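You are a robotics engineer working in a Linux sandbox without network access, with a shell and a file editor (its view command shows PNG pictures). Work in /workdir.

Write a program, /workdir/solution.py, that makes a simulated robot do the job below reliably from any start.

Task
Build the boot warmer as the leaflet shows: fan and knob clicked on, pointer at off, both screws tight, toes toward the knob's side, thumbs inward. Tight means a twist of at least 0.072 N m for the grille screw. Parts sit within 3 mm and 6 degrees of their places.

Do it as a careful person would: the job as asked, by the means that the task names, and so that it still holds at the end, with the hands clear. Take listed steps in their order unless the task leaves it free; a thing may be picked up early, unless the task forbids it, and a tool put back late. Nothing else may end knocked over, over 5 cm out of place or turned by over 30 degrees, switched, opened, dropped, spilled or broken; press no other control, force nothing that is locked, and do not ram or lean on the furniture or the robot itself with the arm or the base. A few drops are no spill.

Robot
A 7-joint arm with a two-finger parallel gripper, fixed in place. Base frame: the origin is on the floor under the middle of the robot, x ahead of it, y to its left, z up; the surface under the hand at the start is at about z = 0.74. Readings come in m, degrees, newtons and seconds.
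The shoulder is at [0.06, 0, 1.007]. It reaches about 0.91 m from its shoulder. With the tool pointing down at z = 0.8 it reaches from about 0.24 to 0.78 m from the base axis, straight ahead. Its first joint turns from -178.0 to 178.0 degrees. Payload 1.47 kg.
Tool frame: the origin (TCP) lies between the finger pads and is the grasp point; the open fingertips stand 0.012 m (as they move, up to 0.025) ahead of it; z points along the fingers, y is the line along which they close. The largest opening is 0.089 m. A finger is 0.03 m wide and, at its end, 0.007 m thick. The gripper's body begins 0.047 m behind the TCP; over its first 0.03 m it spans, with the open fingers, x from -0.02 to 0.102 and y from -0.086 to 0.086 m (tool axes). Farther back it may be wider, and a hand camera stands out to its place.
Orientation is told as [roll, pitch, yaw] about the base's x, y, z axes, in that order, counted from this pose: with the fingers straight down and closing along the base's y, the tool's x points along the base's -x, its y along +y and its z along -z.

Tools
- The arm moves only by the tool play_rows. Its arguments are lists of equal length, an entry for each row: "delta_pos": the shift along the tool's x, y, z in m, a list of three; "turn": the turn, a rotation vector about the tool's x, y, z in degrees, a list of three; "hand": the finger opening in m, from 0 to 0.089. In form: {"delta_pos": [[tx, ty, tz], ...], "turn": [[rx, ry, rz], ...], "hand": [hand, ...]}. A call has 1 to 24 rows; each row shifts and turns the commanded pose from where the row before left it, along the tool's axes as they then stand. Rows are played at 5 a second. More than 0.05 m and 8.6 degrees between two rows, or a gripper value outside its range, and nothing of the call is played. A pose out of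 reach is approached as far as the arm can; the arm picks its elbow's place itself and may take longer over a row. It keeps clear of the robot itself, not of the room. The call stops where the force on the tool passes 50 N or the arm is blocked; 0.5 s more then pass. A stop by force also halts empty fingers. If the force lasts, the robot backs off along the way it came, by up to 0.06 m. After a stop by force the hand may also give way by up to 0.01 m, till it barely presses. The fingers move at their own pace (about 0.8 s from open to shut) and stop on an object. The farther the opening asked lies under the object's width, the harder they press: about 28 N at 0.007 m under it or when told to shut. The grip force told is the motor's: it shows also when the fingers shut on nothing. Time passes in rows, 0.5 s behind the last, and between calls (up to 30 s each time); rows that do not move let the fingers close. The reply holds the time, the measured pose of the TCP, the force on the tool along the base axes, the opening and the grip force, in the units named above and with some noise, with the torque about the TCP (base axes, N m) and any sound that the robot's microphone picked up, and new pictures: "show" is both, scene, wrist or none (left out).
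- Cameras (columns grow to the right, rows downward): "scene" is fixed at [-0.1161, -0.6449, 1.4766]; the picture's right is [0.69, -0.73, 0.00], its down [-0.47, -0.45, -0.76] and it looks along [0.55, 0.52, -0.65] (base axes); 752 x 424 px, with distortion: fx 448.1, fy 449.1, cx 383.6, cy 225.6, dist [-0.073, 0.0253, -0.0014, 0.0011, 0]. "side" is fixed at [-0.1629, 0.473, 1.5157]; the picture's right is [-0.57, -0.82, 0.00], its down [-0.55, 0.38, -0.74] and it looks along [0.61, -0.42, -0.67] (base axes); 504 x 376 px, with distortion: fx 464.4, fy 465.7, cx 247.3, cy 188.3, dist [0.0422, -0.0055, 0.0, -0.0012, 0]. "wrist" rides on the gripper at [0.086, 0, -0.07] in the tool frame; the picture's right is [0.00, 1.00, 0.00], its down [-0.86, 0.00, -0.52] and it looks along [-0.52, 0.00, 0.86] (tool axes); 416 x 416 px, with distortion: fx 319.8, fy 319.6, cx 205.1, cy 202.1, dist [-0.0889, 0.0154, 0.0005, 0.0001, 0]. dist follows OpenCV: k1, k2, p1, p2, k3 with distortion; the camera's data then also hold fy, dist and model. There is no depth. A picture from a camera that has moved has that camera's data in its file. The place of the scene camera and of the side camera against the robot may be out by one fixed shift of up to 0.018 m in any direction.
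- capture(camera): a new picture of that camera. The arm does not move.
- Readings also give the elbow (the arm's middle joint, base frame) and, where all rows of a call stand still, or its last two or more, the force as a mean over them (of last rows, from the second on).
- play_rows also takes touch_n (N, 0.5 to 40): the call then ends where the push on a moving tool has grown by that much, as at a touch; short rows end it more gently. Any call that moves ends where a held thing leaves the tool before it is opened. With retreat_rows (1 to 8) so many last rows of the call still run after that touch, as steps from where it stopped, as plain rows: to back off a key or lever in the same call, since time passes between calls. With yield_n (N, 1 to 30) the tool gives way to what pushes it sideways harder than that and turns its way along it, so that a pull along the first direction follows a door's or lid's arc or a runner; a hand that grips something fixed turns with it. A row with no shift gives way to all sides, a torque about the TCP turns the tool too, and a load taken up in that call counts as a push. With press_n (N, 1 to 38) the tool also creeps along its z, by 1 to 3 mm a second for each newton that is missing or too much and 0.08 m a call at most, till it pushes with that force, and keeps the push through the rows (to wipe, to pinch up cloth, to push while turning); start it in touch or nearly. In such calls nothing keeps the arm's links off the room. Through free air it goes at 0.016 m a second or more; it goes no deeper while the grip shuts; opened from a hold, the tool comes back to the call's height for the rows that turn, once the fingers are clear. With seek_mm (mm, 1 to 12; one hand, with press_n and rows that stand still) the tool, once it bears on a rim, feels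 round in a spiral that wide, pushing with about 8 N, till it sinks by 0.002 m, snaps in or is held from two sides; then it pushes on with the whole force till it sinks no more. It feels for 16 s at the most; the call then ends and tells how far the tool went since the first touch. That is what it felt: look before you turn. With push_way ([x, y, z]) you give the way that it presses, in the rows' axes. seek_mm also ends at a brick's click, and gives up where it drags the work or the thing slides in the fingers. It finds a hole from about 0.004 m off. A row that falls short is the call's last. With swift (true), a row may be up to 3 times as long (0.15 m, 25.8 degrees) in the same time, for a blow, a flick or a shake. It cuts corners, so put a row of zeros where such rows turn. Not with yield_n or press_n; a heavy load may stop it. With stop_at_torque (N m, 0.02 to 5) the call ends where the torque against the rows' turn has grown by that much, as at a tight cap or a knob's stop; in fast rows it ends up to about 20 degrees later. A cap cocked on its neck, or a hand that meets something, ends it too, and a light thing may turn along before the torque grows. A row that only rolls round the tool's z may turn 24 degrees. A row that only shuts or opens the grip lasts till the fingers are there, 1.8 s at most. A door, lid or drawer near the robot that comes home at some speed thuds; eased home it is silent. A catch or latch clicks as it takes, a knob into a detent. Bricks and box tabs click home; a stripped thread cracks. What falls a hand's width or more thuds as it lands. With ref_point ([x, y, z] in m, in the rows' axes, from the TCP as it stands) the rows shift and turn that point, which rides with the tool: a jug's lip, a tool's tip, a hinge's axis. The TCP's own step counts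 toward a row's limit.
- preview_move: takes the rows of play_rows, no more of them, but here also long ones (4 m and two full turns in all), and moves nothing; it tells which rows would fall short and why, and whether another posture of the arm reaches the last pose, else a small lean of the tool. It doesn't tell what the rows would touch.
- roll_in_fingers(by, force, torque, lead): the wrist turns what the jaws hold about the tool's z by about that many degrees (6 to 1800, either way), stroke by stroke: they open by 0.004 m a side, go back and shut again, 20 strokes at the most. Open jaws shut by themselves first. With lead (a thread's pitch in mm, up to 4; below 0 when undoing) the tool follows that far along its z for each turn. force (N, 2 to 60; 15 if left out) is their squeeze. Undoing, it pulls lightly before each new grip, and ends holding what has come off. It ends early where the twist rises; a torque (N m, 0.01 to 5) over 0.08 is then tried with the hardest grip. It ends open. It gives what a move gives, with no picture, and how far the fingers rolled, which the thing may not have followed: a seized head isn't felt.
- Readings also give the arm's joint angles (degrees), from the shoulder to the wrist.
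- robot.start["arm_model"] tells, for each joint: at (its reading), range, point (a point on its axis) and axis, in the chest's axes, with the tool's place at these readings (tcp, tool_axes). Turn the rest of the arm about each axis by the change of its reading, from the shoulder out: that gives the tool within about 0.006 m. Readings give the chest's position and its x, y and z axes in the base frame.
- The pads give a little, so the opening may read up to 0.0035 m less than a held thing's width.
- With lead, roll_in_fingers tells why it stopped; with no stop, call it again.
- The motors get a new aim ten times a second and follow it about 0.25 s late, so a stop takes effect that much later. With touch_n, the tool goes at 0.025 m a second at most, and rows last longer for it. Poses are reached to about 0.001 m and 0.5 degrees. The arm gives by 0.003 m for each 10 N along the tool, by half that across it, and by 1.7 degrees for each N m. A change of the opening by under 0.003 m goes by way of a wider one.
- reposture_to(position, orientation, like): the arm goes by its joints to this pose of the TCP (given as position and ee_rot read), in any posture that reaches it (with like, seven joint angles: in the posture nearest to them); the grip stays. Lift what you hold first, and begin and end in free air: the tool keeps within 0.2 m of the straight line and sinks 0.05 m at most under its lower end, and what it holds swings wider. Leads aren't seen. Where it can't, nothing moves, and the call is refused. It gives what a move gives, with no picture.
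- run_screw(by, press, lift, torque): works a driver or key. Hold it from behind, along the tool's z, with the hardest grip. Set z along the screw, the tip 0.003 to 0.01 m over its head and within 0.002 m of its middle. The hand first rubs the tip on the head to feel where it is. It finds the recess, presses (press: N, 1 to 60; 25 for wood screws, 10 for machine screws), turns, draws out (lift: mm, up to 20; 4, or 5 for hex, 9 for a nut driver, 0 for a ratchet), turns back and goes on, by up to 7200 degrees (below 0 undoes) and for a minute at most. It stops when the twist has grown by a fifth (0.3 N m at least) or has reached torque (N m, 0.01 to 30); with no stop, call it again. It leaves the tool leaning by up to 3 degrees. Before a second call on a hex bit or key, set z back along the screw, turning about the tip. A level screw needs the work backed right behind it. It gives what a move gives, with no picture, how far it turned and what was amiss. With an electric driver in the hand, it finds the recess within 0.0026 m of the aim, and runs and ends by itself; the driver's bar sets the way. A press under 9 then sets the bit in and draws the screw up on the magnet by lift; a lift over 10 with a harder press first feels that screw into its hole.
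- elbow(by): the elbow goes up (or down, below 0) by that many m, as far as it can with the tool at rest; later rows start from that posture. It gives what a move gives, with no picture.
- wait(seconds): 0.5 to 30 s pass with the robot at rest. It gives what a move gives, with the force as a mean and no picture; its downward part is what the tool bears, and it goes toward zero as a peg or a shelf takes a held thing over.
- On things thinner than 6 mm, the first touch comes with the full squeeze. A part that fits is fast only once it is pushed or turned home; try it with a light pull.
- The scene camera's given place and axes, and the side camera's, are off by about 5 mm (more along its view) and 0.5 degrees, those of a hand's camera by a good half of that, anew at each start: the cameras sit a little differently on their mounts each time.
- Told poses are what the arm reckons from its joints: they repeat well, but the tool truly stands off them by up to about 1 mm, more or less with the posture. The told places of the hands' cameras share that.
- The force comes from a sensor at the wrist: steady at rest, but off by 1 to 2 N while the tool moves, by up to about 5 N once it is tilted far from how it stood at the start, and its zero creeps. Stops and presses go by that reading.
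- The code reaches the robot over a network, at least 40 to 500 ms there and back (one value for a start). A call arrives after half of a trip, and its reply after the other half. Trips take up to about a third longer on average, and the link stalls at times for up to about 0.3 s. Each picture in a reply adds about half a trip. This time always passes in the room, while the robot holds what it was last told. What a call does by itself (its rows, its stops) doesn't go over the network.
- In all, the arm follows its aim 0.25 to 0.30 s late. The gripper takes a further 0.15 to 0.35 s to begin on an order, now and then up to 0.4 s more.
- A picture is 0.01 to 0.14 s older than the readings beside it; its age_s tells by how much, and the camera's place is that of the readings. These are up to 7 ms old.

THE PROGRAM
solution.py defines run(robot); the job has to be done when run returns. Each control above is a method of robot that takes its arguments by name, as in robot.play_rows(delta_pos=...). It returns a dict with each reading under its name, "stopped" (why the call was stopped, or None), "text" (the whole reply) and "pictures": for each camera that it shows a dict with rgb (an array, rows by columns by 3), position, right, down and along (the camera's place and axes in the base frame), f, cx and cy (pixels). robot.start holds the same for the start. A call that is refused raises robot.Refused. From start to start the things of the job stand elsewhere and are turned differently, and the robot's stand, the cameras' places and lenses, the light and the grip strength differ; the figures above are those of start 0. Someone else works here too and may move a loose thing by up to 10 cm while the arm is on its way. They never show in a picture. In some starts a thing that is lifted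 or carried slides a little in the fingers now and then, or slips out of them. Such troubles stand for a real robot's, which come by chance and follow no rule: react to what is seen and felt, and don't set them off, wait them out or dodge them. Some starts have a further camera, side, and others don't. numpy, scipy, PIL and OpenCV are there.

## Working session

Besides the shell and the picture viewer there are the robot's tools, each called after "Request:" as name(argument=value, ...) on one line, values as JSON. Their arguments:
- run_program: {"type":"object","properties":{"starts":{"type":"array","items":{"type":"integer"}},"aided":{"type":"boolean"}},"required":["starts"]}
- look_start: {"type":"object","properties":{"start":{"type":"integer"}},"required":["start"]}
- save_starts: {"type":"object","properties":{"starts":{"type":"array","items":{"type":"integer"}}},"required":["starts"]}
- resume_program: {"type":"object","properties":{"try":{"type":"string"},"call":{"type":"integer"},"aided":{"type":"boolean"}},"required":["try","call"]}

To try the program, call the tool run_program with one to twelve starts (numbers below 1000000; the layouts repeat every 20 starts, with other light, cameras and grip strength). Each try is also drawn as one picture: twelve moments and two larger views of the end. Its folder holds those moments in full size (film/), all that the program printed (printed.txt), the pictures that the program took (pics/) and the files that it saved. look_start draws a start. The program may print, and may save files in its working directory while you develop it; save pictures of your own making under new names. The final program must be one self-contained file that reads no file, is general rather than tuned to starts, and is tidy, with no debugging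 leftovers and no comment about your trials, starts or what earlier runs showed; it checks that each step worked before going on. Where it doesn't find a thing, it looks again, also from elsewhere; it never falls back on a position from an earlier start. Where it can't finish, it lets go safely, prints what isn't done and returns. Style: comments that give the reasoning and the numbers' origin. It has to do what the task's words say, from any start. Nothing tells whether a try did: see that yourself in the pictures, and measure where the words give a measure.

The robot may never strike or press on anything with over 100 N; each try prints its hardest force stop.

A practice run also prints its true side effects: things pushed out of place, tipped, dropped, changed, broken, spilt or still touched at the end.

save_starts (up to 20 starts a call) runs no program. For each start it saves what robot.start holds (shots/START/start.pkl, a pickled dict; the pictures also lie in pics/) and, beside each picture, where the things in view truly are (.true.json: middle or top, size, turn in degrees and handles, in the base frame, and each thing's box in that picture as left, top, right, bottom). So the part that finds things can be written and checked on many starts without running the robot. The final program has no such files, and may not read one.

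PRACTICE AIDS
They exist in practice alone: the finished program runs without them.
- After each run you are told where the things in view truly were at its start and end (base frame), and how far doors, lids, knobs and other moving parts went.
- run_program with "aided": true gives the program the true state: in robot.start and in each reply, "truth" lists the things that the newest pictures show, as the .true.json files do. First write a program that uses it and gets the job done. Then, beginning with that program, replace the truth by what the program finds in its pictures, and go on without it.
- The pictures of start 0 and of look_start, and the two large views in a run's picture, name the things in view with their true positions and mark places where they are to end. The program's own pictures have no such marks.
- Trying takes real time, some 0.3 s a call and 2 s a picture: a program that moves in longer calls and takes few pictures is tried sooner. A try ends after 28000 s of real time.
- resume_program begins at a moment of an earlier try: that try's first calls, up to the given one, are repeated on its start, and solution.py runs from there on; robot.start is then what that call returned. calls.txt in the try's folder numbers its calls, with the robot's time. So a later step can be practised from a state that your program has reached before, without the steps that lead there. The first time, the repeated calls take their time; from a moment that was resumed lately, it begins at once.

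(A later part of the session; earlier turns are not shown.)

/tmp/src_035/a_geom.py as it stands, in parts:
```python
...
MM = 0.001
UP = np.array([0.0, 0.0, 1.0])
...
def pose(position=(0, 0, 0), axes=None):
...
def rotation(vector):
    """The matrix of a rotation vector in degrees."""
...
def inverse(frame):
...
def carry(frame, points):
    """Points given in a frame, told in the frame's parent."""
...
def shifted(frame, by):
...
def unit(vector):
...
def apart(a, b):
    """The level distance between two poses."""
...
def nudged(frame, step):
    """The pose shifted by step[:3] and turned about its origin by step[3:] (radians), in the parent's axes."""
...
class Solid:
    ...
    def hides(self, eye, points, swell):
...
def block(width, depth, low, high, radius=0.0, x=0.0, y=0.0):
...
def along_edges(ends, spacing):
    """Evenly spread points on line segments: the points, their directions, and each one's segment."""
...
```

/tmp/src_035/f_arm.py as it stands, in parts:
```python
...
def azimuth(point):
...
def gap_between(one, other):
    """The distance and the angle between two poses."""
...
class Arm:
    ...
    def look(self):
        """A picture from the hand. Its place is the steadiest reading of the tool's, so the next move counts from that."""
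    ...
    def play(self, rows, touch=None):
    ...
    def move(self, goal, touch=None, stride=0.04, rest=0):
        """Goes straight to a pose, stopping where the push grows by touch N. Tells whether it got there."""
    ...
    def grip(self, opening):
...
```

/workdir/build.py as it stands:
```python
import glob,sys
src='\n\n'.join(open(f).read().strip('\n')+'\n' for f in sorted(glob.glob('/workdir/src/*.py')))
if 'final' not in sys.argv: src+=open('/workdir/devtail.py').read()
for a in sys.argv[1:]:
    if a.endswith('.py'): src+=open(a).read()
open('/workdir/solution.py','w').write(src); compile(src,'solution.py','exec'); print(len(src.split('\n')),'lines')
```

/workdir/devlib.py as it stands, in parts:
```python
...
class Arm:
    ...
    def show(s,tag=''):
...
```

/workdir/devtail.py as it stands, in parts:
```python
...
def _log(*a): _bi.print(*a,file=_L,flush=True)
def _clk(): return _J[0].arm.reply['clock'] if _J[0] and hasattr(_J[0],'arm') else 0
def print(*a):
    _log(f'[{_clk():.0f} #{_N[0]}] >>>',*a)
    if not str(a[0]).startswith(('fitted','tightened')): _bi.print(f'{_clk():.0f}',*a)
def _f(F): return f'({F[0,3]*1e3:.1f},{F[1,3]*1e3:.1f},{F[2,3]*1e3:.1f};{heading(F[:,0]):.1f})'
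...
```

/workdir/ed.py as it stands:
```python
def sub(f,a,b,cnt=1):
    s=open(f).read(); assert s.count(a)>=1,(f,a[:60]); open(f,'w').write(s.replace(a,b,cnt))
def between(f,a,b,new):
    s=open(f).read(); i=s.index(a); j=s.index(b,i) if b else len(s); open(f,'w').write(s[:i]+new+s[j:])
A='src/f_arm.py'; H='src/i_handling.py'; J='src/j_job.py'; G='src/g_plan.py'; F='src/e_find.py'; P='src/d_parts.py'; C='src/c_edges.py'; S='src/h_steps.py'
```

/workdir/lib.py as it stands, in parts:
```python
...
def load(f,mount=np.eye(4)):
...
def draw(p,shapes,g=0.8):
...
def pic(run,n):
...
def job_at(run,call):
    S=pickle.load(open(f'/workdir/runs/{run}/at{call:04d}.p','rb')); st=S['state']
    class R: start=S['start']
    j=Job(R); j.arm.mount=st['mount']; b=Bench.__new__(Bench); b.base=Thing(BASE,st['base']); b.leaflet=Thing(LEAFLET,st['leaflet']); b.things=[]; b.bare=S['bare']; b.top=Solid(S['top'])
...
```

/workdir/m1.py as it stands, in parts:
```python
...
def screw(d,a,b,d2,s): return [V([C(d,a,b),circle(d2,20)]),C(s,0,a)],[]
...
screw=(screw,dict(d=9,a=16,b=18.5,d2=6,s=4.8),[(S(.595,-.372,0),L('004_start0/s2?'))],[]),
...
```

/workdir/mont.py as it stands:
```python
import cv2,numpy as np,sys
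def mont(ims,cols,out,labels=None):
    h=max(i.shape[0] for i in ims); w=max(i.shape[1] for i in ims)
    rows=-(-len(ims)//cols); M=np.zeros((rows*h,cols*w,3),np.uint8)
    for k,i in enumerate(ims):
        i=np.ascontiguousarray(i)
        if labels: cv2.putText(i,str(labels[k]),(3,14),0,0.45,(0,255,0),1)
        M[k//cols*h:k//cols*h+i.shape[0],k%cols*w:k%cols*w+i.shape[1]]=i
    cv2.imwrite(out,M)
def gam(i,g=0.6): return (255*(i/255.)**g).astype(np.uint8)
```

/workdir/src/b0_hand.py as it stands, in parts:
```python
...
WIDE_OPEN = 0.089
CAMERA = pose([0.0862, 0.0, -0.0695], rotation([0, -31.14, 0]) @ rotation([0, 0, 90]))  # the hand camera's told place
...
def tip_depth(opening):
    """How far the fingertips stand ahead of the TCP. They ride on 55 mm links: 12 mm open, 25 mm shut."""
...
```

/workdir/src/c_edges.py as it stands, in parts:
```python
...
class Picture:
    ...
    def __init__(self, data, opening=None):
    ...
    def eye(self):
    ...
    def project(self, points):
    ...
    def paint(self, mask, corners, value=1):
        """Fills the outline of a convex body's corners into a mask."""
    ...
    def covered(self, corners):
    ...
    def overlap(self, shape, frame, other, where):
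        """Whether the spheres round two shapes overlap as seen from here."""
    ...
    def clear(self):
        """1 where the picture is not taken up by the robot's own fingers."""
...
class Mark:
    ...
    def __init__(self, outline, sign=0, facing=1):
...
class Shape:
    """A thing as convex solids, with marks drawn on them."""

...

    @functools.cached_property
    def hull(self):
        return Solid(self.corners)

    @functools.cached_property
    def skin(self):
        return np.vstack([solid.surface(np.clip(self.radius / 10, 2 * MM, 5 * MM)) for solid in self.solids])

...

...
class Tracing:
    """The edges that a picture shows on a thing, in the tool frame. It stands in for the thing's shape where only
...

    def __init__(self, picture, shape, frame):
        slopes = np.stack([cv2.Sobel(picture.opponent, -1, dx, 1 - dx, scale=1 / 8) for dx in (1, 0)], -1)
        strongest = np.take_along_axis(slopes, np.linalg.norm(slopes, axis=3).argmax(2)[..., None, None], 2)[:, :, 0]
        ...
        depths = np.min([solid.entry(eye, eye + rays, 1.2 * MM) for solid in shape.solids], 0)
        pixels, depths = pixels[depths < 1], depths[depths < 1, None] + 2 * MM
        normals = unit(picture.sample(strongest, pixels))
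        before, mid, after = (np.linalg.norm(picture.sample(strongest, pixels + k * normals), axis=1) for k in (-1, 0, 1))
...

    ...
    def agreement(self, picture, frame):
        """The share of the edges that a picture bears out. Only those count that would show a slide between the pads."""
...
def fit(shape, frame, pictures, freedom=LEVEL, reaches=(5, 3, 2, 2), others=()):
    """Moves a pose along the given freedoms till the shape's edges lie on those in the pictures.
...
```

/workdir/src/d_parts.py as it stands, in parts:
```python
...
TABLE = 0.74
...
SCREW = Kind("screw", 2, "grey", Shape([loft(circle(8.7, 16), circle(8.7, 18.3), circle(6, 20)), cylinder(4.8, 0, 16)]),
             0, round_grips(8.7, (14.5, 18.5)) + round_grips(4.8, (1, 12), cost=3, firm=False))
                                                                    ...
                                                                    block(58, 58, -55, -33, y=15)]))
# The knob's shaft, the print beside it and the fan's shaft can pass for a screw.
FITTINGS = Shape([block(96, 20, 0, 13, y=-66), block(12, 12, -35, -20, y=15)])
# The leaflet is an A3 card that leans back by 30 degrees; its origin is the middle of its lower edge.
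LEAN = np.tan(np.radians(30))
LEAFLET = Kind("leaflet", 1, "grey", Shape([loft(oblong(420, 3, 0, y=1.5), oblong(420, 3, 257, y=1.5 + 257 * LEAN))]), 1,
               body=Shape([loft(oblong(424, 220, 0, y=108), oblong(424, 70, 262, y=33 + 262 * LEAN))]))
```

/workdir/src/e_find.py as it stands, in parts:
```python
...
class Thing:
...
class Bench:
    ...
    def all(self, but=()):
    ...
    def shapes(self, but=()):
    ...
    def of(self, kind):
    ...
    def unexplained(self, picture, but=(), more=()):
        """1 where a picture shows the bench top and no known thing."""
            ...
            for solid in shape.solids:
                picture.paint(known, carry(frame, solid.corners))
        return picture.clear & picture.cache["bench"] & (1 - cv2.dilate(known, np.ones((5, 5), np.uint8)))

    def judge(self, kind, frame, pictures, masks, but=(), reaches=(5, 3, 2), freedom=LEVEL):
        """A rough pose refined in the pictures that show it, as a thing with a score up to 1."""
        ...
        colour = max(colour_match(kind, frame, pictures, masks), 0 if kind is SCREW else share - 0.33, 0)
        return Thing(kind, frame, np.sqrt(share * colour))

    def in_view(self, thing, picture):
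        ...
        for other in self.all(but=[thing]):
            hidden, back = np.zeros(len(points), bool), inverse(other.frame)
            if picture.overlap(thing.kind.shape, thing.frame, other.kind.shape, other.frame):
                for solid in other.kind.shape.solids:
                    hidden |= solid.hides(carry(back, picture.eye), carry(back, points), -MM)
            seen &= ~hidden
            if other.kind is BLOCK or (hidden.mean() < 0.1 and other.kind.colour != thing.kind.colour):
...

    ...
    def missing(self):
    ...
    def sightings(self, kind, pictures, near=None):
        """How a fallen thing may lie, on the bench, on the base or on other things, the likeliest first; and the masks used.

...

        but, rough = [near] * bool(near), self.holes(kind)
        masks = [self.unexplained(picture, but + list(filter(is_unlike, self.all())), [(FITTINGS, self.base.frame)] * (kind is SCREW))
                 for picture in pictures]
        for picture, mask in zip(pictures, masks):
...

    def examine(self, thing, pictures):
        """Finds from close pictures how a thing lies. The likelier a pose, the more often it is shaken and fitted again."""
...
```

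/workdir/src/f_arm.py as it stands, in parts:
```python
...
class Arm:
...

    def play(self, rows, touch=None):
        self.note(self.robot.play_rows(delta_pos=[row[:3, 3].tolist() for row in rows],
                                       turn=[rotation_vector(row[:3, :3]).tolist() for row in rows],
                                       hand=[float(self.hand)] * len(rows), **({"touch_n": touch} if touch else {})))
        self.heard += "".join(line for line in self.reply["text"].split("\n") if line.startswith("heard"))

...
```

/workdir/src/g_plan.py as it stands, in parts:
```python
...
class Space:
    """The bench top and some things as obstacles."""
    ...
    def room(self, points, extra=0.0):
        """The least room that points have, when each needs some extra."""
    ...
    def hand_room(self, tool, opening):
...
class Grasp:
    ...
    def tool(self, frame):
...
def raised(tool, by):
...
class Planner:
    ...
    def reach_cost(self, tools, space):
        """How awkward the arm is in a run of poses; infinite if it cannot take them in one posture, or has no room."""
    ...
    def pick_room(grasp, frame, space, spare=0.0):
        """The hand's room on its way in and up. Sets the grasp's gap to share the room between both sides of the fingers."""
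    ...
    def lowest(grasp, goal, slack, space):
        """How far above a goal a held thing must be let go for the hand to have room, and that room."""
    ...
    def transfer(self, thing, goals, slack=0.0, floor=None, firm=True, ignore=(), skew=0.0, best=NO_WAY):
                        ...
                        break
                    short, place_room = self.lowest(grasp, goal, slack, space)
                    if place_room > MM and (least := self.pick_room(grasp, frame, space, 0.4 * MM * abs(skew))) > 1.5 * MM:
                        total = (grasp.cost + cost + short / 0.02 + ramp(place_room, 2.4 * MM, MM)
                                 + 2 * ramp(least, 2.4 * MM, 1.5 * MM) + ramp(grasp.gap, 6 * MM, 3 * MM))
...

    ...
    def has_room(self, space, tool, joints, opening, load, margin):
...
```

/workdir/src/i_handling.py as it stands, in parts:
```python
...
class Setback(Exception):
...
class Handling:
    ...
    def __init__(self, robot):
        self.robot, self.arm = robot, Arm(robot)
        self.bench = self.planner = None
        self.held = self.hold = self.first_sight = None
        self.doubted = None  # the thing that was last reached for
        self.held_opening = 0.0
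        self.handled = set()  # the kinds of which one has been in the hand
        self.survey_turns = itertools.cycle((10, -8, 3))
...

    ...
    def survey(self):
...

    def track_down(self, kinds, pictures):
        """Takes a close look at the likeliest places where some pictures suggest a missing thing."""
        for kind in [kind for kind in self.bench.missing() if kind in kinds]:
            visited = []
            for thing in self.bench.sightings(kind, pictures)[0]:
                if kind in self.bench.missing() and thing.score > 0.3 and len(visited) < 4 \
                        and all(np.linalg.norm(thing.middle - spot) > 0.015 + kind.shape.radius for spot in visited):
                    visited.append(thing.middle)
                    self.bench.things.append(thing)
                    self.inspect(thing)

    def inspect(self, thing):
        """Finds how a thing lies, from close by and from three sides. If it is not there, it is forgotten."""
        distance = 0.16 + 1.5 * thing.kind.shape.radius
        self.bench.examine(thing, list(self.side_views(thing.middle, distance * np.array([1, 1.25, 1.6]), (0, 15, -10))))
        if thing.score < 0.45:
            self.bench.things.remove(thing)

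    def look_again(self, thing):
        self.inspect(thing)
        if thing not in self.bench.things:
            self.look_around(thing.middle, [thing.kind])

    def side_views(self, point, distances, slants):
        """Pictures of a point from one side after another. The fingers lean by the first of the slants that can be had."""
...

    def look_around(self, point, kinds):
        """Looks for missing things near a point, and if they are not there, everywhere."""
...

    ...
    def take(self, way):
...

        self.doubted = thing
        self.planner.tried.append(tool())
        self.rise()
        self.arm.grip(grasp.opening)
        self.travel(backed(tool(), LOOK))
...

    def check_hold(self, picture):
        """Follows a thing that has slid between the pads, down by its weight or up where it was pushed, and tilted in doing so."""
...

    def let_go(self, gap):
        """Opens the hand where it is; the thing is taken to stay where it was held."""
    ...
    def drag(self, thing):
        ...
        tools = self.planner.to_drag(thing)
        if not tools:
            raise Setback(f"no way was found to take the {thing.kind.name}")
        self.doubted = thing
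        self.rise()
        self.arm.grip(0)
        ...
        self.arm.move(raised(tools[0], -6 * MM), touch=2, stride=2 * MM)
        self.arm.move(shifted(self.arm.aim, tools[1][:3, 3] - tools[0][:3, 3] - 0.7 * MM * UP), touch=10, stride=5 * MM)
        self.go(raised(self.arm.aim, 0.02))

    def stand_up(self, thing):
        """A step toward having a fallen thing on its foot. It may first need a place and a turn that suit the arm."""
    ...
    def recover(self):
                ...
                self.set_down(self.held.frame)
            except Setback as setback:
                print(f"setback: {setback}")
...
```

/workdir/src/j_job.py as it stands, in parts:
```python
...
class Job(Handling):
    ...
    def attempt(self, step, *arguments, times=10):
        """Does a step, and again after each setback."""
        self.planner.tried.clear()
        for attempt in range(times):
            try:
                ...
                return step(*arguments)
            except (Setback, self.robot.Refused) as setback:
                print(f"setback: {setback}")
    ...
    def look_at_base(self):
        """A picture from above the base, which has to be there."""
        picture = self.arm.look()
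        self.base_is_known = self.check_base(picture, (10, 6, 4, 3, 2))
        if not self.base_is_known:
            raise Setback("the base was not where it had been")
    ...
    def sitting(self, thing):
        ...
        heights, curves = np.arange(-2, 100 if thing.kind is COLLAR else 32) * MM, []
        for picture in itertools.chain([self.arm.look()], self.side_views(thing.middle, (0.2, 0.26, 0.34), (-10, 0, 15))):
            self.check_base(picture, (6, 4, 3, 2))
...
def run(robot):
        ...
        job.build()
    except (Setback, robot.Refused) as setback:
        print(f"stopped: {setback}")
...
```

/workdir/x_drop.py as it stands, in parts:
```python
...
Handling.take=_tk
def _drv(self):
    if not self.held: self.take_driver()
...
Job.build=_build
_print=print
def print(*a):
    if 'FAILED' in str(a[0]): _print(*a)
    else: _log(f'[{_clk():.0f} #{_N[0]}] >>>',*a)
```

```bash
cd /workdir && python3 - <<'E'
from ed import *
between(H,"    def check_hold(self, picture):","    def let_go(",'''    def trace(self, picture):
        """Notes how the held thing looks, so that a slide between the pads will show."""
        self.first_sight = Tracing(picture, self.held.kind.shape, picture.tool @ self.hold, self.bench.shapes()), self.hold

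    def check_hold(self, picture):
        """Follows a thing that has slid between the pads, down by its weight or up where it was pushed, and tilted in doing so."""
        tool, (tracing, gripped) = picture.tool, self.first_sight
        if len(tracing.points) < 20:  # it was hidden when it was gripped
            return self.trace(picture)
        closing, pads = tool[:3, 1], (tip_depth(self.held_opening) - 8 * MM) * UP
        up = unit(UP - closing * closing[2])
        freedom = np.array([[*up, 0, 0, 0], [*np.cross(tool[:3, :3] @ pads, closing), *closing]])

        def merit(frame):
            # Edges behind the thing can pass for its own, so the farther it would have tilted, the less that is believed.
            return tracing.agreement(picture, frame) / (1 + (gap_between(tool, frame)[1] / 14) ** 2)

        now = max(tool, tool @ self.hold @ inverse(gripped), key=merit)
        starts = [now]
        if merit(now) < 0.45:
            starts += sorted((nudged(tool, np.array([slide * MM, np.radians(tilt)]) @ freedom)
                              for slide in np.arange(-12, 5, 1.5) for tilt in range(-10, 11, 2)), key=merit)[-3:]
        best = max((fit(tracing, start, [picture], freedom, (3, 2, 2))[0] for start in starts), key=merit)
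        # A screw's edges are partly reflections, which move by themselves, so it takes more to believe them.
        if merit(best) > max((1.7 if self.held.kind is SCREW else 1.15) * merit(now) + 0.03, 0.25):
            self.hold = inverse(tool) @ best @ gripped
        elif merit(now) > 0.25:
            self.hold = inverse(tool) @ now @ gripped

''')
sub(H,"""        picture = self.arm.look()
        self.first_sight = Tracing(picture, thing.kind.shape, picture.tool @ self.hold), self.hold
""","""        self.trace(self.arm.look())
""")
E
sed -n 1,130p src/c_edges.py; sed -n 60,158p src/a_geom.py
```

```text
# ---------------------------------------------------------------- pictures and edge fitting

# The wood's usual tint (see Picture.tint), and the parts' hues against it as measured in the hand camera.
WOOD = np.array([0.22, 0.36, 4.7])
TINTS = {"grey": (-0.19, -0.28), "blue": (-0.6, -0.85), "purple": (0.25, -1.05), "orange": (0.43, 0.5),
         "yellow": (-0.04, 0.8), "green": (-0.85, 0.19)}


def ramp(value, none, full):
    return np.clip((value - none) / (full - none), 0, 1)


class Picture:
    """A picture with its camera. frame is the camera's pose: x right, y down, z along the view."""

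    def __init__(self, data, opening=None):
        self.data, self.rgb = data, np.asarray(data["rgb"])[..., :3]
        self.size = np.array(self.rgb.shape[1::-1])
        self.focal = np.array([data["f"], data.get("fy", data["f"])], float)
        self.centre = np.array([data["cx"], data["cy"]], float)
        self.dist = np.array(data.get("dist", [0] * 5), float)
        axes = Rotation.from_matrix(np.array([data["right"], data["down"], data["along"]]).T).as_matrix()
        self.told = pose(data["position"], axes)
        self.frame = self.told
        self.opening = opening  # given for a picture in which the fingers are in the way
        self.tool = None if opening is None else self.told @ inverse(CAMERA)
        self.cache = {}

    @property
    def eye(self):
        return self.frame[:3, 3]

    def project(self, points):
        seen = (np.asarray(points, float) - self.eye) @ self.frame[:3, :3]
        depth = np.maximum(seen[..., 2], 1e-3)
        x, y = np.clip(seen[..., 0] / depth, -3, 3), np.clip(seen[..., 1] / depth, -3, 3)
        k1, k2, p1, p2, k3 = self.dist
        r2 = np.minimum(x * x + y * y, 1.5)  # the lens polynomial means nothing far outside the picture
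        gain = 1 + r2 * (k1 + r2 * (k2 + r2 * k3))
        return np.stack([x * gain + 2 * p1 * x * y + p2 * (r2 + 2 * x * x),
                         y * gain + p1 * (r2 + 2 * y * y) + 2 * p2 * x * y], -1) * self.focal + self.centre

    def rays(self, pixels):
        flat = (np.asarray(pixels, float).reshape(-1, 1, 2) - self.centre) / self.focal
        flat = cv2.undistortPoints(flat, np.eye(3), self.dist).reshape(-1, 2)
        return unit(np.c_[flat, np.ones(len(flat))] @ self.frame[:3, :3].T)

    def on_level(self, pixels, z):
        rays = self.rays(pixels)
        return self.eye + rays * ((z - self.eye[2]) / np.minimum(rays[:, 2:], -1e-3))

    def paint(self, mask, corners, value=1):
        """Fills the outline of a convex body's corners into a mask."""
        if np.all((corners - self.eye) @ self.frame[:3, 2] > 0.01):
            outline = cv2.convexHull((self.project(corners) * 8).round().astype(np.int32))
            cv2.fillConvexPoly(mask, outline, value, shift=3)

    def covered(self, corners):
        mask = np.zeros(self.rgb.shape[:2], np.uint8)
        self.paint(mask, corners)
        return mask

    def overlap(self, shape, frame, other, where):
        """Whether the spheres round two shapes overlap as seen from here."""
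        one, two = carry(frame, shape.middle) - self.eye, carry(where, other.middle) - self.eye
        spans = np.arcsin(np.minimum([shape.radius / np.linalg.norm(one), other.radius / np.linalg.norm(two)], 1))
        return spans[1] > 1.5 or angle_between(one, two) < np.degrees(spans.sum())

    def shows(self, points):
        """Which points lie in the picture, clear of the fingers."""
        return ((points - self.eye) @ self.frame[:3, 2] > 0.02) & (self.sample(self.clear, self.project(points)) > 0)

    @property
    def clear(self):
        """1 where the picture is not taken up by the robot's own fingers."""
        if "clear" not in self.cache:
            mask = np.zeros(self.rgb.shape[:2], np.uint8)
            if self.tool is not None:
                for solid in finger_solids(self.opening):
                    self.paint(mask, carry(self.tool, solid.corners))
            self.cache["clear"] = 1 - cv2.dilate(mask, np.ones((7, 7), np.uint8))
        return self.cache["clear"]

    def sample(self, image, pixels):
        """Values of an image between its pixels; 0 outside it."""
        flat = np.asarray(pixels, np.float32).reshape(-1, 2)
        padded = np.zeros((-(-max(len(flat), 1) // 1024) * 1024, 2), np.float32)
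        padded[:len(flat)] = flat
        values = cv2.remap(image, padded.reshape(-1, 1024, 2), None, cv2.INTER_LINEAR)
        return values.reshape((-1,) + image.shape[2:])[:len(flat)].reshape(pixels.shape[:-1] + image.shape[2:])

    @property
    def opponent(self):
        """Brightness and two colour differences. Brightness counts half, since shadows change it most."""
        if "opponent" not in self.cache:
            mix = np.array([[0.17, 0.17, 0.16], [0.8, -1.0, 0.0], [0.0, 0.72, -1.0]], np.float32)
            self.cache["opponent"] = cv2.GaussianBlur(self.rgb.astype(np.float32) @ mix.T, (0, 0), 0.7)
        return self.cache["opponent"]

    @property
    def tint(self):
        """log(R/G), log(G/B) and log brightness, each less the wood's, which takes out colour cast and exposure."""
        if "tint" not in self.cache:
            logs = np.log(cv2.GaussianBlur(self.rgb.astype(np.float32), (0, 0), 0.7) + 6)
            tint = np.dstack([logs[..., 0] - logs[..., 1], logs[..., 1] - logs[..., 2], logs.mean(2)])
            woody = np.all(np.abs(tint - WOOD) < [0.15, 0.2, 0.9], 2)
            self.cache["tint"] = tint - (np.median(tint[woody], 0) if woody.mean() > 0.04 else WOOD).astype(np.float32)
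        return self.cache["tint"]

    def likeness(self, colour):
        """From 0 to 1 for each pixel, how much it looks like that colour."""
        if colour not in self.cache:
            hue, light = self.tint[..., :2], self.tint[..., 2]
            if colour in ("wood", "pale"):
                value = ramp(np.linalg.norm(hue - np.float32([0.02, 0.04]), axis=2), 0.28, 0.18)
                if colour == "pale":
                    around = cv2.medianBlur(np.uint8(np.clip(128 + 80 * np.where(value > 0.5, light, 0), 0, 255)), 121)
                    value = value * ramp(light - (around.astype(np.float32) - 128) / 80, 0.08, 0.25)
            else:
                aim = np.float32(TINTS["grey" if colour == "dark" else colour])
                along = hue @ aim / (aim @ aim)
                aside = np.linalg.norm(hue - along[..., None] * aim, axis=2)
                if colour in ("grey", "dark"):
                    value = ramp(along, 0.35, 0.7) * ramp(along, 2.0, 1.6) * ramp(aside, 0.22, 0.12)
                    value = value * (ramp(light, -1.1, -0.7) if colour == "grey" else ramp(light, -0.2, -0.5))
                else:
                    start = 0.45 if colour == "blue" else 0.25  # grey lies a third of the way from wood to blue
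                    value = ramp(along, start, start + 0.25) * ramp(aside / np.maximum(along, 0.3) / np.linalg.norm(aim), 0.45, 0.25)
    return vector / np.linalg.norm(vector, axis=-1, keepdims=True)


def angle_between(a, b):
    return np.degrees(np.arccos(np.clip(unit(np.asarray(a, float)) @ unit(np.asarray(b, float)), -1, 1)))


def apart(a, b):
    """The level distance between two poses."""
    return np.linalg.norm(a[:2, 3] - b[:2, 3])


def nudged(frame, step):
    """The pose shifted by step[:3] and turned about its origin by step[3:] (radians), in the parent's axes."""
    return pose(frame[:3, 3] + step[:3], rotation(np.degrees(step[3:])) @ frame[:3, :3])


class Solid:
    """A convex body: its corners, its face planes, and its edges with the two faces that meet in each."""

    def __init__(self, points):
        points = np.asarray(points, float)
        hull = ConvexHull(points)
        self.corners, self.triangles = points[hull.vertices], points[hull.simplices]
        self.planes = np.unique(hull.equations.round(6), axis=0)
        ends, faces = [], []
        for face, (simplex, neighbours) in enumerate(zip(hull.simplices, hull.neighbors)):
            for opposite, other in enumerate(neighbours):
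                pair = hull.equations[[face, other], :3]
                if other > face and pair[0] @ pair[1] < 0.99999:
                    ends.append(points[np.delete(simplex, opposite)])
                    faces.append(pair)
        self.ends, self.faces = np.array(ends), np.array(faces)

    def distance(self, points):
        """How far points lie outside; near corners it tells too little, which errs on the safe side."""
        return (points @ self.planes[:, :3].T + self.planes[:, 3]).max(-1)

    def surface(self, spacing):
        """Points all over the body, about spacing apart."""
        points = [self.corners]
        for a, b, c in self.triangles:
            count = int(np.ceil(1.5 * max(np.linalg.norm([b - a, c - a, c - b], axis=1)) / spacing))
            s, t = (grid.ravel() for grid in np.meshgrid(*[np.linspace(0, 1, count + 1)] * 2))
            points.append((a + np.outer(s, b - a) + np.outer(t, c - a))[s + t < 1.001])
        points = np.vstack(points)
        kept = np.unique(np.round(points / spacing).astype(int), axis=0, return_index=True)[1]
        return np.vstack([self.corners, points[kept]])

    def entry(self, eye, points, swell):
        """At what share of the way from the eye to each point the body, grown by swell, begins; 1 if it is not met."""
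        start = self.planes[:, :3] @ eye + self.planes[:, 3] - swell
        slope = (points - eye) @ self.planes[:, :3].T
        crossing = -start / np.where(np.abs(slope) < 1e-12, 1e-12, slope)
        enter = np.where(slope < 0, crossing, 0).max(1)
        leave = np.where(slope >= 0, crossing, 1).min(1)
        return np.where(enter < np.minimum(leave, 1), enter, 1)

    def hides(self, eye, points, swell):
        return self.entry(eye, points, swell) < 1


def oblong(width, depth, z, radius=0.0, x=0.0, y=0.0, steps=3):
    """The corners (m) of a level rectangle given in mm, rounded by radius, counter-clockwise."""
    points = []
    for quarter, (sx, sy) in enumerate([(1, 1), (-1, 1), (-1, -1), (1, -1)]):
        for angle in np.radians(90 * quarter + np.linspace(0, 90, steps + 1 if radius else 1)):
            points.append([x + sx * (width / 2 - radius) + radius * np.cos(angle),
                           y + sy * (depth / 2 - radius) + radius * np.sin(angle), z])
    return np.array(points) * MM


def circle(diameter, z, x=0.0, y=0.0, steps=20):
    angles = np.linspace(0, 2 * np.pi, steps, endpoint=False)
    return np.stack([x + diameter / 2 * np.cos(angles), y + diameter / 2 * np.sin(angles),
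                     np.full(steps, z)], 1) * MM


def loft(*outlines):
    return Solid(np.vstack(outlines))


def block(width, depth, low, high, radius=0.0, x=0.0, y=0.0):
    return loft(oblong(width, depth, low, radius, x, y), oblong(width, depth, high, radius, x, y))


def cylinder(diameter, low, high, x=0.0, y=0.0):
    return loft(circle(diameter, low, x, y), circle(diameter, high, x, y))


def along_edges(ends, spacing):
    """Evenly spread points on line segments: the points, their directions, and each one's segment."""
    span = ends[:, 1] - ends[:, 0]
    length = np.linalg.norm(span, axis=1)
    total = np.cumsum(length)
    at = np.arange(spacing / 2, total[-1], spacing) if len(ends) else np.zeros(0)
    index = np.searchsorted(total, at)
    way = span[index] / length[index, None]
    return ends[index, 1] - way * (total[index] - at)[:, None], way, index
```

```bash
cd /workdir && python3 - <<'E'
from lib import *
p=pic('036_start26',80); L=p.state['leaflet']
for q in ([717,-228,744],[716,-264,744]): print(carry(inverse(L),np.array(q)*MM)/MM)
ims=[]
for run,n in [('036_start26',76),('036_start26',78),('036_start26',79),('036_start30',88)]:
    p=pic(run,n); ims.append(draw(p,[(LEAFLET.shape,p.state['leaflet'])]))
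mont(ims,4,'v/a.png',[0,1,2,3])
E
```

```text
[115.10776014   0.75956087   4.        ]
[151.11890621   0.31531015   4.        ]
```

View /workdir/v/a.png

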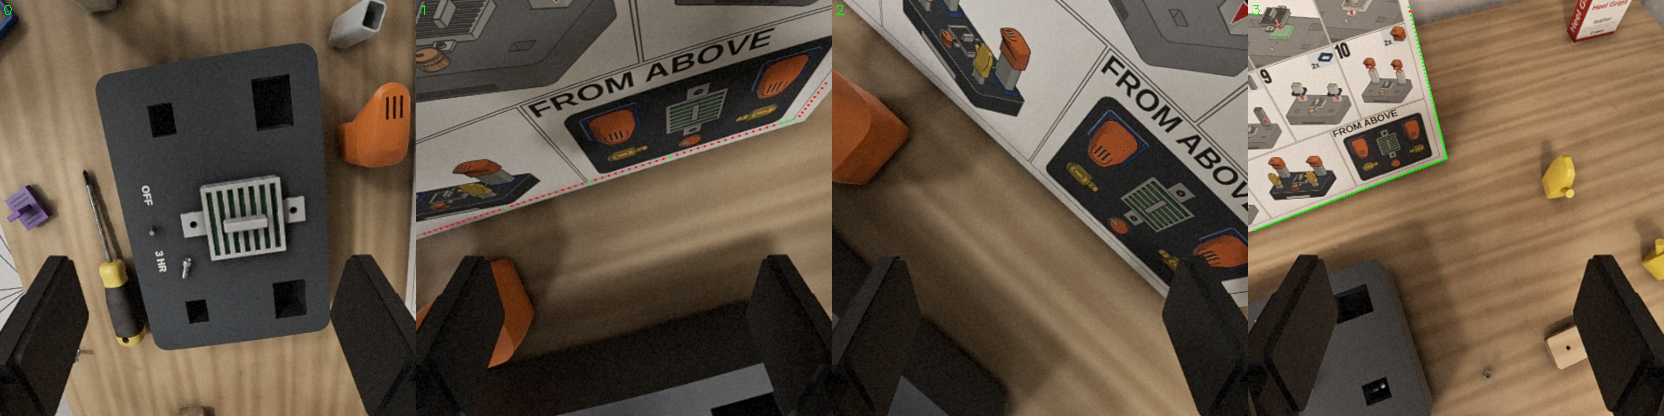

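```bash
cd /workdir && python3 - <<'E'
from ed import *
GE='src/a_geom.py'
sub(GE,'''    def distance(self, points):
        """How far points lie outside''','''    @functools.cached_property
    def wires(self):
        """Its corners, and points along its edges, which a lens shows bent."""
        return np.vstack([self.corners, along_edges(self.ends[np.linalg.norm(np.diff(self.ends, axis=1)[:, 0], axis=1) > 0.08], 0.02)[0]])

    def distance(self, points):
        """How far points lie outside''')
sub(GE,"at = np.arange(spacing / 2, total[-1], spacing) if len(ends) else np.zeros(0)","at = np.arange(spacing / 2, length.sum(), spacing)")
sub(GE,"index = np.searchsorted(total, at)","index = np.minimum(np.searchsorted(total, at), len(ends) - 1)")
between(C,"    def paint(self","    def covered(",'''    def paint(self, mask, points):
        """Fills the outline of a convex body, given by points on it, into a mask."""
        points = points[(points - self.eye) @ self.frame[:3, 2] > 0.01]
        if len(points) > 2:
            cv2.fillConvexPoly(mask, cv2.convexHull((self.project(points) * 8).round().astype(np.int32)), 1, shift=3)

''')
sub(C,"        flat = cv2.undistortPoints(flat, np.eye(3), self.dist).reshape(-1, 2)","        flat = (cv2.undistortPoints(flat, np.eye(3), self.dist) if len(flat) else flat).reshape(-1, 2)")
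sub(C,"def __init__(self, picture, shape, frame):\n        slopes","def __init__(self, picture, shape, frame, others):\n        slopes")
sub(C,"""        pixels, depths = pixels[depths < 1], depths[depths < 1, None] + 2 * MM
""","""        seen = (depths < 1) & ~picture.screened(carry(frame, eye + depths[:, None] * rays), others, -MM)
        pixels, depths = pixels[seen], depths[seen, None] + 2 * MM
""")
sub(C,"""    def shows(self, points):""","""    def screened(self, points, shapes, swell):
        \"\"\"Which points are hidden behind some (shape, pose), grown by swell.\"\"\"
        hidden = np.zeros(len(points), bool)
        for shape, frame in shapes:
            back = inverse(frame)
            for solid in shape.solids:
                hidden |= solid.hides(carry(back, self.eye), carry(back, points), swell)
        return hidden

    def shows(self, points):""")
sub(F,"""            hidden, back = np.zeros(len(points), bool), inverse(other.frame)
            if picture.overlap(thing.kind.shape, thing.frame, other.kind.shape, other.frame):
                for solid in other.kind.shape.solids:
                    hidden |= solid.hides(carry(back, picture.eye), carry(back, points), -MM)
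""","""            near = picture.overlap(thing.kind.shape, thing.frame, other.kind.shape, other.frame)
            hidden = picture.screened(points, [(other.kind.shape, other.frame)] if near else [], -MM)
""")
sub(F,"picture.paint(known, carry(frame, solid.corners))","picture.paint(known, carry(frame, solid.wires))")
sub(F,"        return Thing(kind, frame, np.sqrt(share * colour))\n",'''        return Thing(kind, frame, np.sqrt(share * colour) * (1 if self.bears(kind, frame, but) else 0.6))

    def bears(self, kind, frame, but=()):
        """Whether the bench or a known thing lies within 5 mm under a thing."""
        points = carry(frame, kind.shape.skin) - 5 * MM * UP
        return points[:, 2].min() < TABLE or any(other.kind.body.distance(carry(inverse(other.frame), points)).min() < 0
                                                 for other in self.all(but) if apart(other.frame, frame) < 0.25)
''')
sub(F,"""        masks = [self.unexplained(picture, but + list(filter(is_unlike, self.all())), [(FITTINGS, self.base.frame)] * (kind is SCREW))
                 for picture in pictures]""","""        decoys = [(FITTINGS, self.base.frame), (LEAFLET_FOOT, self.leaflet.frame)] * (kind is SCREW)
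        masks = [self.unexplained(picture, but + list(filter(is_unlike, self.all())), decoys) for picture in pictures]""")
sub(P,"""# The leaflet is an A3""","""LEAFLET_FOOT = Shape([block(440, 16, 0, 8)])
# The leaflet is an A3""")
sub(P,"# The knob's shaft, the print beside it and the fan's shaft can pass for a screw.","# The knob's shaft, the print beside it, the fan's shaft and the leaflet's white border can pass for a screw.")
# planner
sub(G,"short, place_room = self.lowest(grasp, goal, slack, space)","short, place_room = self.lowest(grasp, goal, slack + grasp.feel, space)")
sub(G,"""                    if place_room > MM and (least := self.pick_room(grasp, frame, space, 0.4 * MM * abs(skew))) > 1.5 * MM:
""","""                    if place_room > MM and (least := self.pick_room(grasp, frame, space, 0.4 * MM * abs(skew))) > 1.5 * MM \\
                            and (not skew or Space([thing]).hand_room(raised(grasp.tool(frame), grasp.feel), grasp.opening) > MM):
""")
# arm: press
sub(A,"    def play(self, rows, touch=None):","    def play(self, rows, touch=None, press=None):")
sub(A,"""hand=[float(self.hand)] * len(rows), **({"touch_n": touch} if touch else {})))""","""hand=[float(self.hand)] * len(rows),
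                                       **({"touch_n": touch} if touch else {"press_n": press} if press else {})))""")
between(H,"        self.arm.move(shifted(self.arm.aim, tools[1]","    def stand_up",'''        self.arm.play([pose((inverse(tools[0]) @ tools[1])[:3, 3] / 8)] * 8, press=3)
        self.arm.aim = self.arm.tool
        self.go(raised(self.arm.aim, 0.02))

''')
between(H,"    def track_down(","    def look_again(",'''    def track_down(self, kinds, pictures):
        """Takes a close look at the likeliest places where some pictures suggest a missing thing, new places first."""
        def visits(thing, spots):
            return sum(np.linalg.norm(thing.middle - spot) < 0.015 + thing.kind.shape.radius for spot in spots)

        for kind in [kind for kind in self.bench.missing() if kind in kinds]:
            found, visited = [thing for thing in self.bench.sightings(kind, pictures)[0] if thing.score > 0.3], []
            for thing in sorted(found, key=lambda thing: 0.1 * visits(thing, self.visited) - thing.score):
                if kind in self.bench.missing() and len(visited) < 4 and not visits(thing, visited):
                    visited.append(thing.middle)
                    self.bench.things.append(thing)
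                    self.inspect(thing)
            self.visited += visited

    def inspect(self, thing):
        """Finds how a thing lies, from close by and from three sides. If it is not there, it is forgotten."""
        distances = (0.14 + 1.8 * thing.kind.shape.radius) * np.array([1, 1.25, 1.6])
        self.bench.examine(thing, list(self.side_views(thing.middle, distances, (0, 15, -10), [thing])))
        if thing.score < (0.35 if thing.kind is SCREW else 0.45):
            self.bench.things.remove(thing)

''')
between(H,"    def side_views(","    def look_around(",'''    def side_views(self, point, distances, slants, but=()):
        """Pictures of a point from one side after another, if possible with nothing in between but some things.

        The fingers lean by the first of the slants that can be had; far out they have to point away from the robot.
        """
        self.rise()
        self.arm.grip(WIDE_OPEN)
        for turn in (0, 100, -100):
            space, screens = Space(self.bench.all()), Space(self.bench.all(but))
            views = [view_of(point, azimuth(point) + turn * share, distance, tilt) for distance in distances
                     for share, tilt in [(1, slant) for slant in slants] + [(0.5, 55), (0.25, 55), (0.6, 31), (0.1, 60)]]
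            views.sort(key=lambda view: screens.room(np.linspace(carry(view, CAMERA[:3, 3]), point + 5 * MM * UP, 40)) < 0)
            view = next((view for view in views if self.planner.reach_cost([view], space) < np.inf
                         and self.planner.has_room(space, view, None, WIDE_OPEN, None, 0.02)), None)
            if view is not None:
                self.travel(view)
                self.go(view)
                yield self.arm.look()

''')
sub(H,"        self.doubted = None  # the thing that was last reached for\n","        self.doubted = None  # the thing that was last reached for\n        self.visited = []  # where this step has looked closely for missing things\n")
sub(H,"""        if not tools:
            raise Setback(f"no way was found to take the {thing.kind.name}")
        self.doubted = thing
""","""        self.doubted = thing
        if not tools:
            raise Setback(f"no way was found to take the {thing.kind.name}")
""")
sub(J,"        self.planner.tried.clear()\n","        self.planner.tried, self.visited = [], []\n")
sub(J,"self.side_views(thing.middle, (0.2, 0.26, 0.34), (-10, 0, 15))","self.side_views(thing.middle, (0.2, 0.26, 0.34), (-10, 0, 15), [thing])")
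E
grep -n "screens" -B2 -A6 src/c_edges.py | head -40; sed -n 130,175p src/c_edges.py
```

```text
245-        along = picture.project(placed + 1e-4 * ways @ frame[:3, :3].T) - pixels
246-        use = np.all((pixels > 5) & (pixels < picture.size - 6), 1) & (np.linalg.norm(along, axis=1) > 1e-4)
247:        screens = [(other.solids, where, 1.5 * MM) for other, where in others if picture.overlap(shape, frame, other, where)]
248:        screens += [] if picture.tool is None else [(finger_solids(picture.opening), picture.tool, 0.6 * MM)]
249:        for solids, where, swell in screens:
250-            back = inverse(where)
251-            for solid in solids:
252-                use &= ~solid.hides(carry(back, picture.eye), carry(back, placed), swell)
253-        self.picture, self.points, pixels, along = picture, points[use], pixels[use], unit(along[use])
254-        self.normals = np.stack([-along[:, 1], along[:, 0]], 1)
255-
            else:
                aim = np.float32(TINTS["grey" if colour == "dark" else colour])
                along = hue @ aim / (aim @ aim)
                aside = np.linalg.norm(hue - along[..., None] * aim, axis=2)
                if colour in ("grey", "dark"):
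                    value = ramp(along, 0.35, 0.7) * ramp(along, 2.0, 1.6) * ramp(aside, 0.22, 0.12)
                    value = value * (ramp(light, -1.1, -0.7) if colour == "grey" else ramp(light, -0.2, -0.5))
                else:
                    start = 0.45 if colour == "blue" else 0.25  # grey lies a third of the way from wood to blue
                    value = ramp(along, start, start + 0.25) * ramp(aside / np.maximum(along, 0.3) / np.linalg.norm(aim), 0.45, 0.25)
            self.cache[colour] = value.astype(np.float32)
        return self.cache[colour]

    def discount_grey(self, ground):
        """Where a dark grey ground lies in the picture, only what is clearly brighter counts as grey from now on."""
        light = self.tint[..., 2]
        if ground.any():
            self.likeness("grey")[(ground > 0) & (light < np.median(light[ground > 0]) + 0.45)] = 0


class Mark:
    """A closed line on a level face. sign is 1 if it is darker inside, -1 if lighter, 0 if either."""

    def __init__(self, outline, sign=0, facing=1):
        self.ends = np.stack([outline, np.roll(outline, -1, 0)], 1)
        self.sign, self.facing = sign, facing
        self.middle, self.radius = outline.mean(0), np.linalg.norm(outline - outline.mean(0), axis=1).max()

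    def edges(self, eye, spacing):
        points, ways, _ = along_edges(self.ends, spacing)
        return points, ways * self.facing, np.full(len(points), self.sign)


class Shape:
    """A thing as convex solids, with marks drawn on them."""

    def __init__(self, solids, marks=()):
        self.solids, self.marks = list(solids), list(marks)
        self.corners = np.vstack([solid.corners for solid in self.solids])
        self.middle = (self.corners.min(0) + self.corners.max(0)) / 2
        self.radius = np.linalg.norm(self.corners - self.middle, axis=1).max()

    def hull(self):
        return Solid(self.corners)
```

```bash
cd /workdir && python3 - <<'E'
from ed import *
sub(H,"        self.bench = self.planner = None\n","        # A picture with nothing in it to measure can make the arithmetic fail; that counts as a setback too.\n        self.setbacks = (Setback, robot.Refused, ValueError, IndexError, cv2.error)\n        self.bench = self.planner = None\n")
sub(H,"            except Setback as setback:","            except self.setbacks as setback:")
sub(J,"except (Setback, self.robot.Refused) as setback:","except self.setbacks as setback:",5)
sub(J,"except (Setback, robot.Refused) as setback:","except job.setbacks as setback:")
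sub('devtail.py',"""    _log(f'[{_clk():.0f} #{_N[0]}] >>>',*a)
    if not""","""    _log(f'[{_clk():.0f} #{_N[0]}] >>>',*a); _exc()
    if not""")
sub('devtail.py',"def _clk()","""def _exc():
    import sys; e=sys.exc_info()[1]
    if e is not None and not isinstance(e,Setback): _log(_tb.format_exc()); _bi.print('EXCEPTION',_tb.format_exc()[-400:])
def _clk()""")
sub('x_drop.py',"    else: _log(f'[{_clk():.0f} #{_N[0]}] >>>',*a)","    _log(f'[{_clk():.0f} #{_N[0]}] >>>',*a); _exc()")
E
cat > t11.py <<'E'
from lib import *
from t4 import bench_for,tr
cases=[('036_start25',91),('036_start25',123),('036_start25',151),('036_start25',71),('036_start25',160),('036_start26',80),('036_start26',83),('036_start29',77),('035_start25',49)]
for run,n in cases[int(sys.argv[1])::2]:
    try: e=pickle.load(open(f'runs/{run}/ex{n:03d}.p','rb'))
    except: e=dict(ns=[48,49],before=pose([.58,-.31,.74]))
    pics=[pic(run,k) for k in e['ns']]; b=bench_for(run,e['ns'][0])
    b.things=[t for t in b.things if not(t.kind is SCREW and apart(t.frame,e['before'])<.03)]
    t=Thing(SCREW,e['before']); b.things.append(t); b.examine(t,pics)
    masks=b.sightings(SCREW,pics,t)[1]; m=t.middle
    alt=[round(b.judge(SCREW,F,pics,masks,[t]).score,2) for F in (pose([*m[:2],TABLE]),pose([*m[:2],TABLE+.02],rotation([180,0,0])))]
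    print(run,n,f'{t.score:.2f}',np.round(t.middle*1e3),round(t.lean),tr(pics,'screw',t.middle),'upright/on head',alt,flush=True)
E
export OMP_NUM_THREADS=1 OPENBLAS_NUM_THREADS=1; (python3 t11.py 0 > /tmp/o0 2>&1 &  python3 t11.py 1 > /tmp/o1 2>&1; wait); cat /tmp/o0 /tmp/o1
```

```text
Traceback (most recent call last):
  File "/workdir/t11.py", line 7, in <module>
    pics=[pic(run,k) for k in e['ns']]; b=bench_for(run,e['ns'][0])
                                          ~~~~~~~~~^^^^^^^^^^^^^^^^
  File "/workdir/t4.py", line 3, in bench_for
    p=pic(run,n); j=job_at(run,int(sorted(glob.glob(f'runs/{run}/at*.p'))[0][-6:-2])); b=j.bench; b.base.frame=p.state['base']
                    ~~~~~~^^^^^^^^^^^^^^^^^^^^^^^^^^^^^^^^^^^^^^^^^^^^^^^^^^^^^^^^^^^
  File "/workdir/lib.py", line 44, in job_at
    j=Job(R); j.arm.mount=st['mount']; b=Bench.__new__(Bench); b.base=Thing(BASE,st['base']); b.leaflet=Thing(LEAFLET,st['leaflet']); b.things=[]; b.bare=S['bare']; b.top=Solid(S['top'])
  File "/workdir/src/j_job.py", line 28, in __init__
    super().__init__(robot)
    ~~~~~~~~~~~~~~~~^^^^^^^
  File "/workdir/src/i_handling.py", line 33, in __init__
    self.setbacks = (Setback, robot.Refused, ValueError, IndexError, cv2.error)
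                              ^^^^^^^^^^^^^
AttributeError: type object 'R' has no attribute 'Refused'
Traceback (most recent call last):
  File "/workdir/t11.py", line 7, in <module>
    pics=[pic(run,k) for k in e['ns']]; b=bench_for(run,e['ns'][0])
                                          ~~~~~~~~~^^^^^^^^^^^^^^^^
  File "/workdir/t4.py", line 3, in bench_for
    p=pic(run,n); j=job_at(run,int(sorted(glob.glob(f'runs/{run}/at*.p'))[0][-6:-2])); b=j.bench; b.base.frame=p.state['base']
                    ~~~~~~^^^^^^^^^^^^^^^^^^^^^^^^^^^^^^^^^^^^^^^^^^^^^^^^^^^^^^^^^^^
  File "/workdir/lib.py", line 44, in job_at
    j=Job(R); j.arm.mount=st['mount']; b=Bench.__new__(Bench); b.base=Thing(BASE,st['base']); b.leaflet=Thing(LEAFLET,st['leaflet']); b.things=[]; b.bare=S['bare']; b.top=Solid(S['top'])
  File "/workdir/src/j_job.py", line 28, in __init__
    super().__init__(robot)
    ~~~~~~~~~~~~~~~~^^^^^^^
  File "/workdir/src/i_handling.py", line 33, in __init__
    self.setbacks = (Setback, robot.Refused, ValueError, IndexError, cv2.error)
                              ^^^^^^^^^^^^^
AttributeError: type object 'R' has no attribute 'Refused'
```

```bash
cd /workdir && sed -i "s/class R: start=S\['start'\]/class R: start=S['start']; Refused=KeyError/" lib.py; export OMP_NUM_THREADS=1 OPENBLAS_NUM_THREADS=1; (python3 t11.py 0 > /tmp/o0 2>&1 &  python3 t11.py 1 > /tmp/o1 2>&1; wait); cat /tmp/o0 /tmp/o1; cat res.py
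```

```text
036_start25 91 0.68 [ 661. -485.  750.] 0 ([2.0, -0.0, 0.0], 6.0, 0) upright/on head [np.float64(0.68), np.float64(0.63)]
036_start25 151 0.66 [ 662. -485.  750.] 0 ([0.0, -0.0, 0.0], 6.0, 0) upright/on head [np.float64(0.68), np.float64(0.63)]
036_start25 160 0.48 [ 641. -400.  744.] 83 ([1.0, 0.0, -1.0], 42.0, 81) upright/on head [np.float64(0.12), np.float64(0.17)]
036_start26 83 0.00 [ 708. -250.  758.] 22 [] upright/on head [np.float64(0.0), np.float64(0.0)]
035_start25 49 0.69 [ 580. -310.  750.] 180 ([1.0, -1.0, 0.0], -104.0, 180) upright/on head [np.float64(0.46), np.float64(0.68)]
036_start25 123 0.66 [ 662. -485.  750.] 0 ([1.0, 0.0, 0.0], 6.0, 0) upright/on head [np.float64(0.6), np.float64(0.6)]
036_start25 71 0.45 [ 508. -164.  799.] 83 ([0.0, -0.0, -1.0], 23.0, 81) upright/on head [np.float64(0.0), np.float64(0.0)]
036_start26 80 0.00 [ 709. -214.  764.] 49 [] upright/on head [np.float64(0.0), np.float64(0.0)]
036_start29 77 0.54 [ 664. -133.  744.] 83 ([0.0, 0.0, -1.0], -49.0, 81) upright/on head [np.float64(0.25), np.float64(0.23)]
"""res.py run call [patches]: builds solution.py that continues from the snapshot at<call>.p; prints the call to resume from"""
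import sys,base64,zlib,subprocess,re,glob
run,call=sys.argv[1],int(sys.argv[2])
blob=base64.b64encode(zlib.compress(open(f'runs/{run}/at{call:04d}.p','rb').read())).decode()
calls=[int(m[1]) for m in re.finditer(r'^      #(\d+) ',open(f'runs/{run}/log.txt').read(),re.M) if int(m[1])<=call]
open('x_res.py','w').write(f'''
_BLOB={blob!r}
def _load(robot):
    import base64,zlib
    S=_pk.loads(zlib.decompress(base64.b64decode(_BLOB))); st=S['state']; r=_R(robot); now=robot.start; r.start=S['start']
    j=Job(r); j.arm.note(now); j.arm.aim=S['aim']; j.arm.hand=S['hand']; j.arm.mount=st['mount']; _N[0]={calls[-1]}
    K={{k.name:k for k in LOOSE_KINDS}}; b=Bench.__new__(Bench); b.base=Thing(BASE,st['base']); b.leaflet=Thing(LEAFLET,st['leaflet']); b.things=[]; b.bare=S['bare']; b.top=Solid(S['top'])
    for n,F,f in st['things']: t=Thing(K[n],F); t.fitted=f; b.things.append(t)
    j.bench=b; j.planner=Planner(j.arm.chain,b); j.homes={{K[k]:v for k,v in S['homes'].items()}}
    for seat,d in zip(j.seats,S['done']):
        if d: seat.thing=min([t for t in b.things if t.kind is seat.kind],key=lambda t:apart(t.frame,b.base.frame@seat.frame))
    j.loose_screws=j.loose_screws[2-S['screws']:]
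    return j
def _go_on(j):
    for seat in j.seats:
        if seat.kind is KNOB and j.loose_screws: j.attempt(j.tighten_screws,times=20); j.attempt(j.tidy)
        if not seat.thing: j.attempt(j.fit_part,seat)
def run(robot):
    try: _go_on(_load(robot))
    except Exception: _log(_tb.format_exc()); raise
''')
subprocess.run(['python3','build.py','x_res.py']+sys.argv[3:]); print('resume from call',calls[-1])
```

```bash
cd /workdir && python3 - <<'E'
s=open('x_drop.py').read()
head=s[:s.index('def _drv(self)')]
tail=s[s.index('_print=print'):]
open('x_screw.py','w').write(head+'''
def _cycle(self,seat):
    way=self.prepare(seat)
    if _todo[0]: self.take(way)
def _build(self):
    self.survey(); seat=[s for s in self.seats if s.kind is SCREW][0]
    other=max(self.bench.of(SCREW),key=lambda t:np.linalg.norm(t.middle)); other.fitted=True
    for i in range(7):
        _todo[0]=SCREW; t0=_clk()
        try: self.attempt(_cycle.__get__(self),seat,times=6); print('ROUND OK',round(_clk()-t0))
        except Setback as e:
            print('FAILED',i)
            if not other.fitted: break
            try: self.recover()
            except Setback: pass
            for t in self.bench.of(SCREW): t.fitted=t is not other
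            if len(self.bench.of(SCREW))<2: self.bench.things.append(Thing(SCREW,pose([0,0,0]))); self.bench.things[-1].fitted=True
Job.build=_build
'''+tail)
E
python3 build.py x_screw.py
```

```text
2558 lines
```

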